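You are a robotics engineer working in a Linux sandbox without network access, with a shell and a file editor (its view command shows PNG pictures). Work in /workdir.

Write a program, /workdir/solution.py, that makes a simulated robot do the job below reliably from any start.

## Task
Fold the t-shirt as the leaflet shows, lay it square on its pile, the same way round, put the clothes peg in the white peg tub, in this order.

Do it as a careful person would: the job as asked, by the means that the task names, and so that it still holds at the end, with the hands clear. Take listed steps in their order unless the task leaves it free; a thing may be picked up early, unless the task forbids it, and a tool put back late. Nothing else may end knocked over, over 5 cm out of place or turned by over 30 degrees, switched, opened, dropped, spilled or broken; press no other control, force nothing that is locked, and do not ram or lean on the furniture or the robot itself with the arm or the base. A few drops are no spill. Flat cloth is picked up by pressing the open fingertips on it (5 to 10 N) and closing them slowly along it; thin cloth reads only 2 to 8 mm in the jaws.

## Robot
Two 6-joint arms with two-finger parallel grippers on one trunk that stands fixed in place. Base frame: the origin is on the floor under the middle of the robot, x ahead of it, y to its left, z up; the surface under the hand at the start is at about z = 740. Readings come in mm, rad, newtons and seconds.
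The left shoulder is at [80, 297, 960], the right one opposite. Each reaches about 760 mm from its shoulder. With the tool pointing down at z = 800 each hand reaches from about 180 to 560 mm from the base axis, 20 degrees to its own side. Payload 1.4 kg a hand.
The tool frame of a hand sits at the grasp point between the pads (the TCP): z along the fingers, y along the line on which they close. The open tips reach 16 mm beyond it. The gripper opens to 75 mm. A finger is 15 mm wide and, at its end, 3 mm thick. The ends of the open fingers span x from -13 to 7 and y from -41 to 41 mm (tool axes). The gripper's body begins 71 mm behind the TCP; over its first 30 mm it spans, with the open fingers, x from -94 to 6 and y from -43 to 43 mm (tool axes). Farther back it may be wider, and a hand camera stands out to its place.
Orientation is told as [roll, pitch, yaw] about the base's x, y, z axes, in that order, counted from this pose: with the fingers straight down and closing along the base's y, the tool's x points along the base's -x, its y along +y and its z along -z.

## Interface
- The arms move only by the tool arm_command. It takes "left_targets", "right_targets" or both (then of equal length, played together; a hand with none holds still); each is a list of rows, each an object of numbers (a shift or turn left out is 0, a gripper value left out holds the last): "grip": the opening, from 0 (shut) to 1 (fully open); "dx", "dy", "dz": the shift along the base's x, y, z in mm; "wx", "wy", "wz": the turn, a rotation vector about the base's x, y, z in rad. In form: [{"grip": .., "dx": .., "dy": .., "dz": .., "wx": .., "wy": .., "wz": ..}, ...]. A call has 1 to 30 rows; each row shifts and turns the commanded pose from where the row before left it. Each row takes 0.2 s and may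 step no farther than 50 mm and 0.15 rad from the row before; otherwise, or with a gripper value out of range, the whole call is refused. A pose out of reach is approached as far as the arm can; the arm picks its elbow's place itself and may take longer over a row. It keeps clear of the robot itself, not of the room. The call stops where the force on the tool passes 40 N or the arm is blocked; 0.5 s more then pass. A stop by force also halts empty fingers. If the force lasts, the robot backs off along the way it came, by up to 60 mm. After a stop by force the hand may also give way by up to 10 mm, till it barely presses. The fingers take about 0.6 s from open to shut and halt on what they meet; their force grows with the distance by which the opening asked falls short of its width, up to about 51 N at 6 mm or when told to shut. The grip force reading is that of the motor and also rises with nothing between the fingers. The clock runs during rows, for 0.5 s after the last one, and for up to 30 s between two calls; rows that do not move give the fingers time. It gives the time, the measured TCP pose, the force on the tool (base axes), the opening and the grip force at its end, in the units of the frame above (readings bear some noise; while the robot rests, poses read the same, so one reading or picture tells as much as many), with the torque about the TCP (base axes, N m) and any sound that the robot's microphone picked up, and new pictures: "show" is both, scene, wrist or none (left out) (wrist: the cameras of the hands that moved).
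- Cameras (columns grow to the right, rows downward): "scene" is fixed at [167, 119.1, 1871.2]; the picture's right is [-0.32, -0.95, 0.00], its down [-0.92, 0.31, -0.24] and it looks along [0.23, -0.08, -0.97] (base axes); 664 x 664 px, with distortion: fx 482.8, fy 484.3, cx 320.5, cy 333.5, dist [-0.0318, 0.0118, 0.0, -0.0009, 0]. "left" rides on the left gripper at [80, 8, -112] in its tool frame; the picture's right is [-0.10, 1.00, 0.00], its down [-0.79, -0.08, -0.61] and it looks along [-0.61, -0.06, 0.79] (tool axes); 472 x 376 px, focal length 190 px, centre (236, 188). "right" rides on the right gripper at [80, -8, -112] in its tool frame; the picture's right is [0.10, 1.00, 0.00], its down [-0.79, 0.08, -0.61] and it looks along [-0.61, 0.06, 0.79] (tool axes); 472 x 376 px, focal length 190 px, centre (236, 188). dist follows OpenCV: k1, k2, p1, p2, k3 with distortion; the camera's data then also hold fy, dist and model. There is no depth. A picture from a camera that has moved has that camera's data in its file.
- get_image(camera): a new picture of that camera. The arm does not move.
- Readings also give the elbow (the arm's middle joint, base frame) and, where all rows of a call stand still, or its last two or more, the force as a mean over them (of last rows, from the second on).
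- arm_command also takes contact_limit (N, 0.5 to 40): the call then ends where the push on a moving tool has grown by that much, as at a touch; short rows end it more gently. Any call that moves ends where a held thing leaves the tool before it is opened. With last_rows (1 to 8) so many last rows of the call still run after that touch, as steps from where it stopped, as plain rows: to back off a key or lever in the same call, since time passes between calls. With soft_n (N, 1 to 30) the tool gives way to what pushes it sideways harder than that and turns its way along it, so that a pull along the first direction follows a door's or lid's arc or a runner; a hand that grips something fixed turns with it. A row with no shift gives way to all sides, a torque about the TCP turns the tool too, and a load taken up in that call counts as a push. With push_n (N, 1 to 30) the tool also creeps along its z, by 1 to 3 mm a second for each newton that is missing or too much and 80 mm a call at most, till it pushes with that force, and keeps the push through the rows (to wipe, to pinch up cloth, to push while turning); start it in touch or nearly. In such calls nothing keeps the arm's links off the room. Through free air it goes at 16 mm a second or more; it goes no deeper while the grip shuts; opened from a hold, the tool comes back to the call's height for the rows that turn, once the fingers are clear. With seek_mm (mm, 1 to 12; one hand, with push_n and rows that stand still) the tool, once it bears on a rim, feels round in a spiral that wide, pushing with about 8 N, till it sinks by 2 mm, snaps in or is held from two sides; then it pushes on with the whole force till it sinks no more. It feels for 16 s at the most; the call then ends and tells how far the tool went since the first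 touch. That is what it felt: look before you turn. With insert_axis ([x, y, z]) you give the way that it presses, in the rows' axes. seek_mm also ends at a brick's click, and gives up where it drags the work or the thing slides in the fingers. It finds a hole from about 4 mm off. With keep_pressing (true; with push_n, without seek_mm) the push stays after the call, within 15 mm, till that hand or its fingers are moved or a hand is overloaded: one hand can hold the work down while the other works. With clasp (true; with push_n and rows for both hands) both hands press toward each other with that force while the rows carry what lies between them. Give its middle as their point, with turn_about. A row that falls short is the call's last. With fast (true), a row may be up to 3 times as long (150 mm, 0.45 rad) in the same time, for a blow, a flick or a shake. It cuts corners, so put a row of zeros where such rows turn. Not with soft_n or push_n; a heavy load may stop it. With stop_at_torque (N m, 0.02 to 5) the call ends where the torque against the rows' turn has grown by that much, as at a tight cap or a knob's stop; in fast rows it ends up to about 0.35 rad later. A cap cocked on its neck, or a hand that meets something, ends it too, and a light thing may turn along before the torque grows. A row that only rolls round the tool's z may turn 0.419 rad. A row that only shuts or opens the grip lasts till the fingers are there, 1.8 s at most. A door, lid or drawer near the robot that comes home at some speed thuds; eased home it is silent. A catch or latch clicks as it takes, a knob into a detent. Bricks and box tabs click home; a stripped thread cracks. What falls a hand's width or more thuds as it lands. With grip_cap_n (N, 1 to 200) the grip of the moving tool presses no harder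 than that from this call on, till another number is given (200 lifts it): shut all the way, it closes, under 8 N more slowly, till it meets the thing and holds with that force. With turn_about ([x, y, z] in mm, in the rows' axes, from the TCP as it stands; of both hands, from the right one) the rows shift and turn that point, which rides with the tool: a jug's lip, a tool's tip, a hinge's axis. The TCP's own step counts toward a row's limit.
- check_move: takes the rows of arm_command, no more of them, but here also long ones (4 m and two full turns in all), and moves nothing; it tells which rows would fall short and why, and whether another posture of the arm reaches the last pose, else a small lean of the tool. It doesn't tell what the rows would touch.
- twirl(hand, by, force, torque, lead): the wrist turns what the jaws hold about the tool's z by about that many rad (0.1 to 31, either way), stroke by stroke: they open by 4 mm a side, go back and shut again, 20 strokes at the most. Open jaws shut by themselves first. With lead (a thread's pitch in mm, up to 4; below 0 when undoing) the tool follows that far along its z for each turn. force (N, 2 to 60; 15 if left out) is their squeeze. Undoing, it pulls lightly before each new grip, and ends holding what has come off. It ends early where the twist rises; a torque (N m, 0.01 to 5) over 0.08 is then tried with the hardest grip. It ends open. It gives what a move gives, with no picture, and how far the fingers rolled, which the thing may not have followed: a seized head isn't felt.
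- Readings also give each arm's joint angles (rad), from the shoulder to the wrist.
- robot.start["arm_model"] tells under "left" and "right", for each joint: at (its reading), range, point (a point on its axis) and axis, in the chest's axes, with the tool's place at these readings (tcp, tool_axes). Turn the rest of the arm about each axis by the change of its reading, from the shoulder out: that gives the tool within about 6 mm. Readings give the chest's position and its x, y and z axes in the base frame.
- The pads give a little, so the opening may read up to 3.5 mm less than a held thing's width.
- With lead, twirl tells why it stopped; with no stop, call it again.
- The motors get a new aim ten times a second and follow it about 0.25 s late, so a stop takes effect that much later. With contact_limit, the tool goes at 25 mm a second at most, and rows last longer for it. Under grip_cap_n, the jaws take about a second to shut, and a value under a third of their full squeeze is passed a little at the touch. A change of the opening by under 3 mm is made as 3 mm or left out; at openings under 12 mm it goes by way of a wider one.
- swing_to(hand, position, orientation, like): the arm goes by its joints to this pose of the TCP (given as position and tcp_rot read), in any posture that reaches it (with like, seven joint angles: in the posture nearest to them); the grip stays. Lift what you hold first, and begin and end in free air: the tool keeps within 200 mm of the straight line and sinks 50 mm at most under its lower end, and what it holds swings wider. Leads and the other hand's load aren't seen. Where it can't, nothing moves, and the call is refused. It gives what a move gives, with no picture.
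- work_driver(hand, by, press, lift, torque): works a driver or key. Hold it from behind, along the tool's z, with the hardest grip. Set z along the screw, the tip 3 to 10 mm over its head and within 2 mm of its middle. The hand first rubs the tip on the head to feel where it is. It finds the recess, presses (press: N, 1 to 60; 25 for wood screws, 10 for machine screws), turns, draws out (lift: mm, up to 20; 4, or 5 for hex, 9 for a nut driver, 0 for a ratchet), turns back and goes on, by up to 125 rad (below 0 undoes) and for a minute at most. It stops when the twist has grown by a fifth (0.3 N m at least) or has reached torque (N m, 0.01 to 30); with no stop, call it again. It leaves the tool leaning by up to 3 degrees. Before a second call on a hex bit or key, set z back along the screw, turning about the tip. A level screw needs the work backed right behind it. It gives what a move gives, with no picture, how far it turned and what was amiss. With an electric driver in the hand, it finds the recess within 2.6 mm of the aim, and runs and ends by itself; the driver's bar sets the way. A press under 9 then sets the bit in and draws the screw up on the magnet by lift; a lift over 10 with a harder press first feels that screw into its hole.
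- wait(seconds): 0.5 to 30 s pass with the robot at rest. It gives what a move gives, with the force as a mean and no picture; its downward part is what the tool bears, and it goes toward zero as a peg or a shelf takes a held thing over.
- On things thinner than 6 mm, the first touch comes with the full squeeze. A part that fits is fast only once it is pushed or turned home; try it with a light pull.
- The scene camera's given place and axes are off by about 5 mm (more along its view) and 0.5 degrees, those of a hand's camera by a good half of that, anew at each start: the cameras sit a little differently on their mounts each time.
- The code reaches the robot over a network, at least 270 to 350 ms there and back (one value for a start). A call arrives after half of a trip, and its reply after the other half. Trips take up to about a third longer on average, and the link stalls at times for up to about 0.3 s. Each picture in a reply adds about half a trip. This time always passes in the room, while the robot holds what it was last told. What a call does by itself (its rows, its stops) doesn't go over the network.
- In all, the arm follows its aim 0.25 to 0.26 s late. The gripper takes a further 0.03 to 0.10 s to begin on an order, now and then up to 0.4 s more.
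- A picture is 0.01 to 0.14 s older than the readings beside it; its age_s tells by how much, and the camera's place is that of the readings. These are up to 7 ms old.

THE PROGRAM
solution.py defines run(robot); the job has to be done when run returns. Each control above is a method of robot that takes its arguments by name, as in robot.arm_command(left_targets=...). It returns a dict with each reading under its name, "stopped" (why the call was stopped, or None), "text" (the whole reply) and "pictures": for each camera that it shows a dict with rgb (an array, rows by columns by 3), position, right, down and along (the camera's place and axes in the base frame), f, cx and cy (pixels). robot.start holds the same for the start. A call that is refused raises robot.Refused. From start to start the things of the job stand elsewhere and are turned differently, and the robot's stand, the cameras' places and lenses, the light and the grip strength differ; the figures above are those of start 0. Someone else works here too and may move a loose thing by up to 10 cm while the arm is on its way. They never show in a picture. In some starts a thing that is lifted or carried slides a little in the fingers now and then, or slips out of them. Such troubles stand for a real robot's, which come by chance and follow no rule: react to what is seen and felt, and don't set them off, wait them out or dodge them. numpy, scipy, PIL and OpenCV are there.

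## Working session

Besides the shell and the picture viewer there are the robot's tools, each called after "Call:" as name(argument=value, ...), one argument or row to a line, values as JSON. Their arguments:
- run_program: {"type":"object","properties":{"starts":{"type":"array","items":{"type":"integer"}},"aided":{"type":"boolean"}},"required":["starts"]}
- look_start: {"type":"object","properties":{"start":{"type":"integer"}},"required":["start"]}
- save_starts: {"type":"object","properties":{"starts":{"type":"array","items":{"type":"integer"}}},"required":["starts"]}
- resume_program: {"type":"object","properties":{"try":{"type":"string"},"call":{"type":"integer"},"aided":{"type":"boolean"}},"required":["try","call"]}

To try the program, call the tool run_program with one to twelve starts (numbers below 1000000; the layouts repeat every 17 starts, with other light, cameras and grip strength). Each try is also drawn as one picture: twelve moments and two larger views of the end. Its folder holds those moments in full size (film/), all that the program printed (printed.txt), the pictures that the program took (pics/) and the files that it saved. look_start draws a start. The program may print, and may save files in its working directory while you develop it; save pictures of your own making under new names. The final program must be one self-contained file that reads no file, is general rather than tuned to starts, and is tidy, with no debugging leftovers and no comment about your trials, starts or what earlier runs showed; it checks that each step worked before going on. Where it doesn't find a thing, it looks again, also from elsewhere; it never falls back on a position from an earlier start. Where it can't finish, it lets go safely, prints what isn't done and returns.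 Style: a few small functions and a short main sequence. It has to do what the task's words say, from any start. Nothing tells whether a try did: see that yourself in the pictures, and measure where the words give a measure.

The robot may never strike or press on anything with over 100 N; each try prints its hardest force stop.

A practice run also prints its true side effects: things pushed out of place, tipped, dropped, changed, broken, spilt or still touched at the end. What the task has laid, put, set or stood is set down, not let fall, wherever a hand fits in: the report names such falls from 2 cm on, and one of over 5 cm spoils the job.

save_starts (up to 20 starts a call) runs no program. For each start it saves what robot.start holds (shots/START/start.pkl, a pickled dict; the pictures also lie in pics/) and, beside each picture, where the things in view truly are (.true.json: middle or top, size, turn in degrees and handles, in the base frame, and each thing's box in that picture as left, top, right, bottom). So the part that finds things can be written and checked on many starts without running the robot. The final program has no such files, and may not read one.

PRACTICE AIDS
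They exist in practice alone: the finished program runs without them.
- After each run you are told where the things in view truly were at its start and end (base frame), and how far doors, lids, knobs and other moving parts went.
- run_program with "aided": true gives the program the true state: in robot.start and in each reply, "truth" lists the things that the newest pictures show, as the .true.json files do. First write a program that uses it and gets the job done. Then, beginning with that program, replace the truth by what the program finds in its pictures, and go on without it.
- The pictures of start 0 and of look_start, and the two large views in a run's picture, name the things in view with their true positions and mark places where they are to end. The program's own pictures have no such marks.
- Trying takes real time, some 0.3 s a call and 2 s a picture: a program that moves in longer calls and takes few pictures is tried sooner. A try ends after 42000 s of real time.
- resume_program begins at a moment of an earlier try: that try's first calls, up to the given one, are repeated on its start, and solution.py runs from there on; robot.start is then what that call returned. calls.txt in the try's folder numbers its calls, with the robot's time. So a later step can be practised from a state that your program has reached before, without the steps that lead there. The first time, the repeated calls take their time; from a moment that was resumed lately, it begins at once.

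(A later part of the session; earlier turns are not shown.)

```bash
cd /workdir && cat dev/x7.py && wc -l src/*.py dev/h2.py solution.py
```

```text
VAR = {22: dict(RAKE=30, RISE=24), 26: dict(RAKE=30, RISE=24), 28: dict(RAKE=30, RISE=24, BITE=30), 37: dict(RAKE=30, RISE=24, BITE=30, INSET=14),
       40: dict(BITE=38, OVER=-14), 33: dict(BITE=30, OVER=4), 32: dict(BITE=38, OVER=-14)}
def pat(body, pile):
    for u, v in (-88, -25), (-88, 25):
        aim = Goal(at(pile.world((u, v)), PILE + 12), hand_axes(pile.heading, -10), 1.0)
        body.travel({body.left: Goal(aim.tip + 70 * UP, aim.axes, 1.0)}, PILE + 80)
        body.move({body.left: [aim, Goal(push=4), Goal(push=7), Goal(push=7)]}, step=20, show='wrist')
def run(robot):
    n = which(robot); globals().update(VAR.get(n, {})); print('variant', n, VAR.get(n))
    global PEG_TRIES
    PEG_TRIES = 5
    body = Body(robot); shirt = survey(body)
    if FAKE(body):
        wrap('measure_strip', before=lambda b, s, *a: stage(b, s, -242, 242))
        wrap('measure_pack', before=lambda b, s, *a: stage(b, s, -118, 118))
    try:
        strip, size = fold_sides(body, shirt)
        strip, size = make_room(body, strip, size)
        if FAKE(body): body.robot.paint([Frame(strip.world((-242 - 188, 0)), 0).world(np.r_[NECK, [(250, -100), (250, 100)]])])
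        WATCH.update({'pinch_end'})
        pack = fold_hem(body, strip, size)
        pack, size = measure_pack(body, pack)
        pack, size = turn_round(body, pack)
        pile, pile_size, printed = find_pile(body)
        WATCH.update({'pinch_end', 'pinch', 'lead', 'let_go'})
        lay_on_pile(body, pack, size, pile)
        WATCH.clear()
        if FAKE(body): body.robot.paint([])
        try: check_laid(body, pile, pile_size, printed)
        except Trouble as t: print('not done', t)
        on_pile(body, pile, 'laid')
    except Trouble as t:
        print('not done', t); finish(body)
    try: stow_peg(body)
    except Trouble as t: print('not done', t)
    finish(body)
   465 src/a_core.py
   163 src/b_cloth.py
   240 src/c_shirt.py
   122 src/d_peg.py
    41 src/e_main.py
    56 dev/h2.py
  1161 solution.py
  2248 total
```

Call:
run_program(
  starts=[20,37,23,40,30,31,22,26,27,28,32,33],
  aided=true,
)

```text
start 20: the program ran to its end; ended at 368 s after 128 calls; force stops 2, the hardest at 40 N; side effects: none; picture: runs/018_start20/film.png
truly, at the start (base frame, mm): blue club t-shirt middle [484.0, 80.0, 742.0], its own corners (two of the hem, then the upper outer ends) [[224.0, -102.0, 742.0], [224.0, 262.0, 743.0], [611.0, 355.0, 743.0], [611.0, -195.0, 743.0]], the middle of its top edge [708.0, 80.0, 742.0], 100% lying open; clothes peg middle [397.0, -182.0, 748.0], turned -24.0 degrees; white peg tub top [632.0, 454.0, 744.0], turned -82.0 degrees; folded blue t-shirt middle [375.0, 496.0, 771.0], turned -92.0 degrees; folded blue t-shirt middle [384.0, 486.0, 750.0], turned -95.0 degrees; field tray middle [365.0, -347.0, 755.0], turned -90.0 degrees
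truly, at the end (base frame, mm): blue club t-shirt middle [356.0, 481.0, 792.0], its own corners (two of the hem, then the upper outer ends) [[456.0, 520.0, 783.0], [450.0, 387.0, 783.0], [419.0, 490.0, 803.0], [397.0, 481.0, 788.0]], the middle of its top edge [474.0, 455.0, 783.0], 29% lying open; clothes peg middle [636.0, 459.0, 752.0], turned 96.0 degrees; white peg tub top [632.0, 454.0, 744.0], turned -82.0 degrees; folded blue t-shirt middle [375.0, 496.0, 771.0], turned -92.0 degrees; folded blue t-shirt middle [384.0, 486.0, 750.0], turned -95.0 degrees; field tray middle [365.0, -347.0, 755.0], turned -90.0 degrees

start 37: the program ran to its end; ended at 366 s after 137 calls; force stops 1, the hardest at 40 N; side effects: none; picture: runs/018_start37/film.png
truly, at the start (base frame, mm): blue club t-shirt middle [484.0, 80.0, 742.0], its own corners (two of the hem, then the upper outer ends) [[224.0, -102.0, 742.0], [224.0, 262.0, 743.0], [611.0, 355.0, 743.0], [611.0, -195.0, 743.0]], the middle of its top edge [708.0, 80.0, 742.0], 100% lying open; clothes peg middle [397.0, -182.0, 748.0], turned -24.0 degrees; white peg tub top [632.0, 454.0, 744.0], turned -82.0 degrees; folded blue t-shirt middle [375.0, 496.0, 771.0], turned -92.0 degrees; folded blue t-shirt middle [384.0, 486.0, 750.0], turned -95.0 degrees; field tray middle [365.0, -347.0, 755.0], turned -90.0 degrees; peg tub middle [632.0, 454.0, 756.0], turned -82.0 degrees
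truly, at the end (base frame, mm): blue club t-shirt middle [535.0, 28.0, 747.0], its own corners (two of the hem, then the upper outer ends) [[293.0, -3.0, 752.0], [306.0, 30.0, 755.0], [644.0, -18.0, 755.0], [656.0, 66.0, 762.0]], the middle of its top edge [753.0, 43.0, 742.0], 53% lying open; clothes peg middle [635.0, 453.0, 752.0], turned 97.0 degrees; white peg tub top [639.0, 455.0, 744.0], turned -82.0 degrees; folded blue t-shirt middle [375.0, 496.0, 771.0], turned -92.0 degrees; folded blue t-shirt middle [384.0, 486.0, 750.0], turned -95.0 degrees; field tray middle [365.0, -347.0, 755.0], turned -90.0 degrees

start 23: the program ran to its end; ended at 377 s after 130 calls; force stops 1, the hardest at 40 N; side effects: none; picture: runs/018_start23/film.png
truly, at the start (base frame, mm): blue club t-shirt middle [434.0, 80.0, 742.0], its own corners (two of the hem, then the upper outer ends) [[174.0, -102.0, 742.0], [174.0, 262.0, 743.0], [561.0, 355.0, 743.0], [561.0, -195.0, 743.0]], the middle of its top edge [658.0, 80.0, 742.0], 100% lying open; clothes peg middle [346.0, -184.0, 748.0], turned 1.0 degrees; white peg tub top [533.0, 503.0, 744.0], turned -107.0 degrees; folded blue t-shirt middle [309.0, 500.0, 771.0], turned -88.0 degrees; folded blue t-shirt middle [319.0, 494.0, 750.0], turned -90.0 degrees; field tray middle [315.0, -347.0, 755.0], turned -90.0 degrees; peg tub middle [533.0, 503.0, 756.0], turned -107.0 degrees
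truly, at the end (base frame, mm): blue club t-shirt middle [296.0, 484.0, 794.0], its own corners (two of the hem, then the upper outer ends) [[387.0, 536.0, 793.0], [397.0, 411.0, 786.0], [358.0, 508.0, 808.0], [338.0, 461.0, 787.0]], the middle of its top edge [421.0, 485.0, 783.0], 29% lying open; clothes peg middle [537.0, 506.0, 752.0], turned 74.0 degrees; white peg tub top [533.0, 503.0, 744.0], turned -107.0 degrees; folded blue t-shirt middle [319.0, 494.0, 750.0], turned -90.0 degrees; field tray middle [315.0, -347.0, 755.0], turned -90.0 degrees; peg tub middle [533.0, 503.0, 756.0], turned -107.0 degrees; landing cloth middle [547.0, -331.0, 769.0], its own corners [[525.0, -313.0, 767.0], [570.0, -433.0, 745.0], [479.0, -230.0, 766.0], [564.0, -272.0, 740.0]], 16% lying open

start 40: the program ran to its end; ended at 364 s after 126 calls; force stops 1, the hardest at 40 N; side effects: none; picture: runs/018_start40/film.png
truly, at the start (base frame, mm): blue club t-shirt middle [434.0, 80.0, 742.0], its own corners (two of the hem, then the upper outer ends) [[174.0, -102.0, 742.0], [174.0, 262.0, 743.0], [561.0, 355.0, 743.0], [561.0, -195.0, 743.0]], the middle of its top edge [658.0, 80.0, 742.0], 100% lying open; clothes peg middle [346.0, -184.0, 748.0], turned 1.0 degrees; white peg tub top [533.0, 503.0, 744.0], turned -107.0 degrees; field tray middle [315.0, -347.0, 755.0], turned -90.0 degrees; folded blue t-shirt middle [309.0, 500.0, 771.0], turned -88.0 degrees; folded blue t-shirt middle [319.0, 494.0, 750.0], turned -90.0 degrees
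truly, at the end (base frame, mm): blue club t-shirt middle [298.0, 490.0, 795.0], its own corners (two of the hem, then the upper outer ends) [[379.0, 607.0, 793.0], [381.0, 410.0, 789.0], [374.0, 469.0, 794.0], [353.0, 490.0, 798.0]], the middle of its top edge [431.0, 485.0, 782.0], 31% lying open; clothes peg middle [537.0, 503.0, 752.0], turned 74.0 degrees; white peg tub top [533.0, 503.0, 744.0], turned -107.0 degrees; field tray middle [315.0, -347.0, 755.0], turned -90.0 degrees; peg tub middle [533.0, 503.0, 756.0], turned -107.0 degrees; landing cloth middle [547.0, -331.0, 769.0], its own corners [[525.0, -313.0, 767.0], [570.0, -433.0, 745.0], [479.0, -230.0, 766.0], [564.0, -272.0, 740.0]], 16% lying open

start 30: the program ran to its end; ended at 358 s after 125 calls; force stops 1, the hardest at 40 N; side effects: none; picture: runs/018_start30/film.png
truly, at the start (base frame, mm): blue club t-shirt middle [434.0, 30.0, 742.0], its own corners (two of the hem, then the upper outer ends) [[174.0, -152.0, 742.0], [174.0, 212.0, 743.0], [561.0, 305.0, 743.0], [561.0, -245.0, 743.0]], the middle of its top edge [658.0, 30.0, 742.0], 100% lying open; clothes peg middle [290.0, -190.0, 748.0], turned -1.0 degrees; white peg tub top [593.0, 421.0, 744.0], turned -88.0 degrees; folded blue t-shirt middle [378.0, 459.0, 771.0], turned -92.0 degrees; folded blue t-shirt middle [387.0, 449.0, 750.0], turned -94.0 degrees; field tray middle [315.0, -397.0, 755.0], turned -90.0 degrees
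truly, at the end (base frame, mm): blue club t-shirt middle [363.0, 447.0, 794.0], its own corners (two of the hem, then the upper outer ends) [[461.0, 477.0, 791.0], [436.0, 363.0, 791.0], [418.0, 473.0, 809.0], [416.0, 417.0, 797.0]], the middle of its top edge [488.0, 412.0, 783.0], 29% lying open; clothes peg middle [586.0, 420.0, 752.0], turned 91.0 degrees; white peg tub top [593.0, 421.0, 744.0], turned -88.0 degrees; field tray middle [315.0, -397.0, 755.0], turned -90.0 degrees; landing cloth middle [547.0, -381.0, 769.0], its own corners [[525.0, -363.0, 767.0], [570.0, -483.0, 745.0], [479.0, -280.0, 766.0], [564.0, -322.0, 740.0]], 16% lying open; peg tub middle [593.0, 421.0, 756.0], turned -88.0 degrees

start 31: the program ran to its end; ended at 269 s after 99 calls; force stops 2, the hardest at 40 N; side effects: none; picture: runs/018_start31/film.png
truly, at the start (base frame, mm): blue club t-shirt middle [434.0, 80.0, 742.0], its own corners (two of the hem, then the upper outer ends) [[174.0, -102.0, 742.0], [174.0, 262.0, 743.0], [561.0, 355.0, 743.0], [561.0, -195.0, 743.0]], the middle of its top edge [658.0, 80.0, 742.0], 100% lying open; clothes peg middle [327.0, -169.0, 748.0], turned 9.0 degrees; white peg tub top [560.0, 517.0, 744.0], turned -87.0 degrees; folded blue t-shirt middle [333.0, 454.0, 771.0], turned -81.0 degrees; folded blue t-shirt middle [347.0, 455.0, 750.0], turned -84.0 degrees; field tray middle [315.0, -347.0, 755.0], turned -90.0 degrees; peg tub middle [560.0, 517.0, 756.0], turned -87.0 degrees; landing cloth middle [547.0, -331.0, 769.0], its own corners [[525.0, -313.0, 767.0], [570.0, -433.0, 745.0], [479.0, -230.0, 766.0], [564.0, -272.0, 740.0]], 16% lying open; leaflet middle [760.0, 422.0, 873.0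], turned -87.0 degrees
truly, at the end (base frame, mm): blue club t-shirt middle [554.0, 27.0, 747.0], its own corners (two of the hem, then the upper outer ends) [[322.0, 14.0, 756.0], [320.0, 57.0, 766.0], [682.0, -20.0, 756.0], [661.0, 88.0, 758.0]], the middle of its top edge [768.0, 43.0, 742.0], 51% lying open; clothes peg middle [567.0, 517.0, 752.0], turned 89.0 degrees; white peg tub top [560.0, 517.0, 744.0], turned -87.0 degrees; folded blue t-shirt middle [333.0, 454.0, 771.0], turned -81.0 degrees; folded blue t-shirt middle [347.0, 455.0, 750.0], turned -84.0 degrees; field tray middle [315.0, -347.0, 755.0], turned -90.0 degrees; peg tub middle [560.0, 517.0, 756.0], turned -87.0 degrees; landing cloth middle [547.0, -331.0, 769.0], its own corners [[525.0, -313.0, 767.0], [570.0, -433.0, 745.0], [479.0, -230.0, 766.0], [564.0, -272.0, 740.0]], 16% lying open

start 22: the program ran to its end; ended at 374 s after 128 calls; force stops 1, the hardest at 40 N; side effects: none; picture: runs/018_start22/film.png
truly, at the start (base frame, mm): blue club t-shirt middle [434.0, 30.0, 742.0], its own corners (two of the hem, then the upper outer ends) [[174.0, -152.0, 742.0], [174.0, 212.0, 743.0], [561.0, 305.0, 743.0], [561.0, -245.0, 743.0]], the middle of its top edge [658.0, 30.0, 742.0], 100% lying open; clothes peg middle [405.0, -200.0, 748.0], turned -17.0 degrees; white peg tub top [559.0, 431.0, 744.0], turned -118.0 degrees; folded blue t-shirt middle [316.0, 416.0, 771.0], turned -93.0 degrees; folded blue t-shirt middle [325.0, 405.0, 750.0], turned -95.0 degrees; peg tub middle [559.0, 431.0, 756.0], turned -118.0 degrees; field tray middle [315.0, -397.0, 755.0], turned -90.0 degrees
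truly, at the end (base frame, mm): blue club t-shirt middle [313.0, 412.0, 795.0], its own corners (two of the hem, then the upper outer ends) [[377.0, 466.0, 794.0], [389.0, 336.0, 793.0], [385.0, 425.0, 804.0], [358.0, 389.0, 787.0]], the middle of its top edge [439.0, 390.0, 776.0], 30% lying open; clothes peg middle [560.0, 435.0, 752.0], turned 61.0 degrees; white peg tub top [557.0, 433.0, 744.0], turned -118.0 degrees; folded blue t-shirt middle [316.0, 416.0, 771.0], turned -93.0 degrees; folded blue t-shirt middle [325.0, 405.0, 750.0], turned -95.0 degrees; field tray middle [315.0, -397.0, 755.0], turned -90.0 degrees; peg tub middle [557.0, 433.0, 756.0], turned -118.0 degrees; landing cloth middle [548.0, -381.0, 769.0], its own corners [[525.0, -363.0, 767.0], [570.0, -483.0, 745.0], [480.0, -279.0, 766.0], [564.0, -322.0, 740.0]], 16% lying open

start 26: the program ran to its end; ended at 370 s after 130 calls; force stops 1, the hardest at 40 N; side effects: none; picture: runs/018_start26/film.png
truly, at the start (base frame, mm): blue club t-shirt middle [434.0, -70.0, 742.0], its own corners (two of the hem, then the upper outer ends) [[174.0, -252.0, 742.0], [174.0, 112.0, 743.0], [561.0, 205.0, 743.0], [561.0, -345.0, 743.0]], the middle of its top edge [658.0, -70.0, 742.0], 100% lying open; clothes peg middle [323.0, -333.0, 748.0], turned -2.0 degrees; white peg tub top [588.0, 283.0, 744.0], turned -96.0 degrees; folded blue t-shirt middle [369.0, 339.0, 771.0], turned -84.0 degrees; folded blue t-shirt middle [383.0, 336.0, 750.0], turned -87.0 degrees; field tray middle [315.0, -497.0, 755.0], turned -90.0 degrees; landing cloth middle [547.0, -481.0, 769.0], its own corners [[525.0, -463.0, 767.0], [570.0, -583.0, 745.0], [479.0, -380.0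, 766.0], [564.0, -422.0, 740.0]], 16% lying open; peg tub middle [588.0, 283.0, 756.0], turned -96.0 degrees
truly, at the end (base frame, mm): blue club t-shirt middle [359.0, 337.0, 795.0], its own corners (two of the hem, then the upper outer ends) [[424.0, 431.0, 792.0], [442.0, 258.0, 796.0], [429.0, 365.0, 792.0], [423.0, 335.0, 788.0]], the middle of its top edge [487.0, 349.0, 781.0], 31% lying open; clothes peg middle [589.0, 292.0, 752.0], turned 82.0 degrees; white peg tub top [588.0, 283.0, 744.0], turned -96.0 degrees; field tray middle [315.0, -497.0, 755.0], turned -90.0 degrees; folded blue t-shirt middle [383.0, 336.0, 750.0], turned -87.0 degrees; landing cloth middle [547.0, -481.0, 769.0], its own corners [[525.0, -463.0, 767.0], [570.0, -583.0, 745.0], [480.0, -378.0, 766.0], [564.0, -422.0, 740.0]], 15% lying open

start 27: the program ran to its end; ended at 356 s after 128 calls; force stops 1, the hardest at 40 N; side effects: none; picture: runs/018_start27/film.png
truly, at the start (base frame, mm): blue club t-shirt middle [434.0, 30.0, 742.0], its own corners (two of the hem, then the upper outer ends) [[174.0, -152.0, 742.0], [174.0, 212.0, 743.0], [561.0, 305.0, 743.0], [561.0, -245.0, 743.0]], the middle of its top edge [658.0, 30.0, 742.0], 100% lying open; clothes peg middle [322.0, -224.0, 748.0], turned 3.0 degrees; white peg tub top [562.0, 449.0, 744.0], turned -59.0 degrees; folded blue t-shirt middle [319.0, 402.0, 771.0], turned -86.0 degrees; folded blue t-shirt middle [333.0, 398.0, 750.0], turned -88.0 degrees; field tray middle [315.0, -397.0, 755.0], turned -90.0 degrees; peg tub middle [562.0, 449.0, 756.0], turned -59.0 degrees
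truly, at the end (base frame, mm): blue club t-shirt middle [307.0, 396.0, 794.0], its own corners (two of the hem, then the upper outer ends) [[402.0, 448.0, 792.0], [404.0, 350.0, 789.0], [359.0, 435.0, 808.0], [347.0, 361.0, 787.0]], the middle of its top edge [439.0, 400.0, 783.0], 28% lying open; clothes peg middle [558.0, 451.0, 752.0], turned -63.0 degrees; white peg tub top [561.0, 449.0, 744.0], turned -59.0 degrees; folded blue t-shirt middle [319.0, 402.0, 771.0], turned -86.0 degrees; field tray middle [315.0, -397.0, 755.0], turned -90.0 degrees; folded blue t-shirt middle [333.0, 398.0, 750.0], turned -88.0 degrees; landing cloth middle [547.0, -381.0, 769.0], its own corners [[525.0, -363.0, 767.0], [570.0, -483.0, 745.0], [479.0, -280.0, 766.0], [564.0, -322.0, 740.0]], 16% lying open; peg tub middle [561.0, 449.0, 756.0], turned -59.0 degrees

start 28: the program ran to its end; ended at 359 s after 125 calls; force stops 0; side effects: none; picture: runs/018_start28/film.png
truly, at the start (base frame, mm): blue club t-shirt middle [434.0, -20.0, 742.0], its own corners (two of the hem, then the upper outer ends) [[174.0, -202.0, 742.0], [174.0, 162.0, 743.0], [561.0, 255.0, 743.0], [561.0, -295.0, 743.0]], the middle of its top edge [658.0, -20.0, 742.0], 100% lying open; clothes peg middle [399.0, -231.0, 748.0], turned -13.0 degrees; white peg tub top [587.0, 365.0, 744.0], turned -90.0 degrees; folded blue t-shirt middle [378.0, 400.0, 771.0], turned -88.0 degrees; folded blue t-shirt middle [388.0, 393.0, 750.0], turned -91.0 degrees; field tray middle [315.0, -447.0, 755.0], turned -90.0 degrees
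truly, at the end (base frame, mm): blue club t-shirt middle [379.0, 393.0, 794.0], its own corners (two of the hem, then the upper outer ends) [[457.0, 454.0, 787.0], [462.0, 347.0, 792.0], [432.0, 403.0, 798.0], [438.0, 363.0, 794.0]], the middle of its top edge [506.0, 379.0, 772.0], 30% lying open; clothes peg middle [582.0, 372.0, 752.0], turned 90.0 degrees; white peg tub top [587.0, 365.0, 744.0], turned -90.0 degrees; field tray middle [315.0, -447.0, 755.0], turned -90.0 degrees; folded blue t-shirt middle [378.0, 400.0, 771.0], turned -89.0 degrees; landing cloth middle [548.0, -431.0, 769.0], its own corners [[525.0, -413.0, 767.0], [570.0, -533.0, 745.0], [480.0, -328.0, 766.0], [564.0, -372.0, 740.0]], 15% lying open; peg tub middle [587.0, 365.0, 756.0], turned -90.0 degrees

start 32: the program ran to its end; ended at 367 s after 130 calls; force stops 2, the hardest at 40 N; side effects: club tee is still touched; picture: runs/018_start32/film.png
truly, at the start (base frame, mm): blue club t-shirt middle [434.0, 30.0, 742.0], its own corners (two of the hem, then the upper outer ends) [[174.0, -152.0, 742.0], [174.0, 212.0, 743.0], [561.0, 305.0, 743.0], [561.0, -245.0, 743.0]], the middle of its top edge [658.0, 30.0, 742.0], 100% lying open; clothes peg middle [316.0, -231.0, 748.0], turned -27.0 degrees; white peg tub top [544.0, 477.0, 744.0], turned -80.0 degrees; folded blue t-shirt middle [316.0, 404.0, 771.0], turned -97.0 degrees; folded blue t-shirt middle [325.0, 390.0, 750.0], turned -99.0 degrees; field tray middle [315.0, -397.0, 755.0], turned -90.0 degrees
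truly, at the end (base frame, mm): blue club t-shirt middle [285.0, 406.0, 792.0], its own corners (two of the hem, then the upper outer ends) [[391.0, 439.0, 794.0], [371.0, 346.0, 792.0], [334.0, 447.0, 796.0], [335.0, 359.0, 790.0]], the middle of its top edge [408.0, 383.0, 784.0], 29% lying open; clothes peg middle [544.0, 488.0, 752.0], turned 99.0 degrees; white peg tub top [544.0, 477.0, 744.0], turned -80.0 degrees; folded blue t-shirt middle [316.0, 404.0, 771.0], turned -97.0 degrees; field tray middle [315.0, -397.0, 755.0], turned -90.0 degrees; landing cloth middle [547.0, -381.0, 769.0], its own corners [[525.0, -363.0, 767.0], [570.0, -483.0, 745.0], [479.0, -280.0, 766.0], [564.0, -322.0, 740.0]], 16% lying open; peg tub middle [544.0, 477.0, 756.0], turned -80.0 degrees

start 33: the program ran to its end; ended at 345 s after 115 calls; force stops 0; side effects: none; picture: runs/018_start33/film.png
truly, at the start (base frame, mm): blue club t-shirt middle [434.0, -70.0, 742.0], its own corners (two of the hem, then the upper outer ends) [[174.0, -252.0, 742.0], [174.0, 112.0, 743.0], [561.0, 205.0, 743.0], [561.0, -345.0, 743.0]], the middle of its top edge [658.0, -70.0, 742.0], 100% lying open; clothes peg middle [341.0, -282.0, 748.0], turned 16.0 degrees; white peg tub top [587.0, 331.0, 744.0], turned -78.0 degrees; folded blue t-shirt middle [359.0, 338.0, 771.0], turned -83.0 degrees; folded blue t-shirt middle [373.0, 336.0, 750.0], turned -85.0 degrees; peg tub middle [587.0, 331.0, 756.0], turned -78.0 degrees; field tray middle [315.0, -497.0, 755.0], turned -90.0 degrees; leaflet middle [772.0, 256.0, 873.0], turned -86.0 degrees
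truly, at the end (base frame, mm): blue club t-shirt middle [350.0, 331.0, 795.0], its own corners (two of the hem, then the upper outer ends) [[422.0, 388.0, 794.0], [450.0, 269.0, 789.0], [422.0, 359.0, 794.0], [405.0, 321.0, 786.0]], the middle of its top edge [476.0, 349.0, 783.0], 30% lying open; clothes peg middle [580.0, 331.0, 752.0], turned -80.0 degrees; white peg tub top [586.0, 332.0, 744.0], turned -78.0 degrees; field tray middle [315.0, -497.0, 755.0], turned -90.0 degrees; landing cloth middle [548.0, -481.0, 769.0], its own corners [[525.0, -463.0, 767.0], [570.0, -583.0, 745.0], [481.0, -378.0, 766.0], [564.0, -422.0, 740.0]], 15% lying open
```

```bash
cd /workdir && grep -H "on pile\|not done\|variant" runs/018*/log.txt | sed 's/runs.018_//; s/log.txt//' | cut -c1-260
```

```text
start20/:variant 20 None
start20/:not done the t-shirt does not lie face up on its pile
start20/:   on pile laid middle [-16.  -13.3] corners [-112.  107. -130. -103.   77. -142.  101.   85.] top 820.0 neck [100.4 -37.5] fit [-2.4 -3.7]
start22/:variant 22 {'RAKE': 30, 'RISE': 24}
start22/:   on pile laid middle [ 4.1 -1.8] corners [ -99.  106. -110. -100.  107. -118.  118.  104.] top 818.0 neck [124.2 -19.5] fit [-3.  -4.1]
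start23/:variant 23 None
start23/:   on pile laid middle [ -6.5 -14.8] corners [ 105.   85. -115.   92. -124. -118.  108. -119.] top 819.0 neck [111.4 -18.9] fit [-1.8 -9.6]
start26/:variant 26 {'RAKE': 30, 'RISE': 24}
start26/:   on pile laid middle [-10.1  -2.5] corners [ 102.  111. -115.  106. -125. -101.   97. -125.] top 820.0 neck [118.4  -2.4] fit [-6.7 -1.5]
start27/:variant 27 None
start27/:   on pile laid middle [-2.4 -9.6] corners [ 110.   85. -112.  100. -117. -110.  109. -113.] top 818.0 neck [119.6 -10.4] fit [-5.3 -4.4]
start28/:variant 28 {'RAKE': 30, 'RISE': 24, 'BITE': 30}
start28/:   on pile laid middle [  6.6 -11.1] corners [-105.  103. -115. -101.  113. -125.  133.   79.] top 817.0 neck [127.6 -23.2] fit [-2.8 -1.8]
start30/:variant 30 None
start30/:   on pile laid middle [-11.4 -11.2] corners [-111.  102. -132.  -95.   83. -131.  114.   79.] top 821.0 neck [111.6 -43.1] fit [-3.6 -4.2]
start31/:variant 31 None
start31/:not done the end of the t-shirt could not be picked up
start32/:variant 32 {'BITE': 38, 'OVER': -14}
start32/:not done the t-shirt does not lie face up on its pile
start32/:   on pile laid middle [-24.8  -3.3] corners [-135.   97. -141. -105.   85. -102.   92.   97.] top 812.0 neck [93.9 -9.6] fit [-3.3 -5.5]
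start33/:variant 33 {'BITE': 30, 'OVER': 4}
start33/:   on pile laid middle [ -7.  -10.2] corners [ 111.   91. -119.   93. -123. -102.  103. -123.] top 820.0 neck [117.5  -3.3] fit [-6.5  0.2]
start37/:variant 37 {'RAKE': 30, 'RISE': 24, 'BITE': 30, 'INSET': 14}
start37/:not done the end of the t-shirt could not be picked up
start37/:not done the clothes peg could not be put in the tub
start40/:variant 40 {'BITE': 38, 'OVER': -14}
start40/:   on pile laid middle [-1.9 -3.2] corners [ 112.   93. -105.  106. -119. -100.  104. -112.] top 828.0 neck [121.4 -19.2] fit [-4.  -6.5]
```

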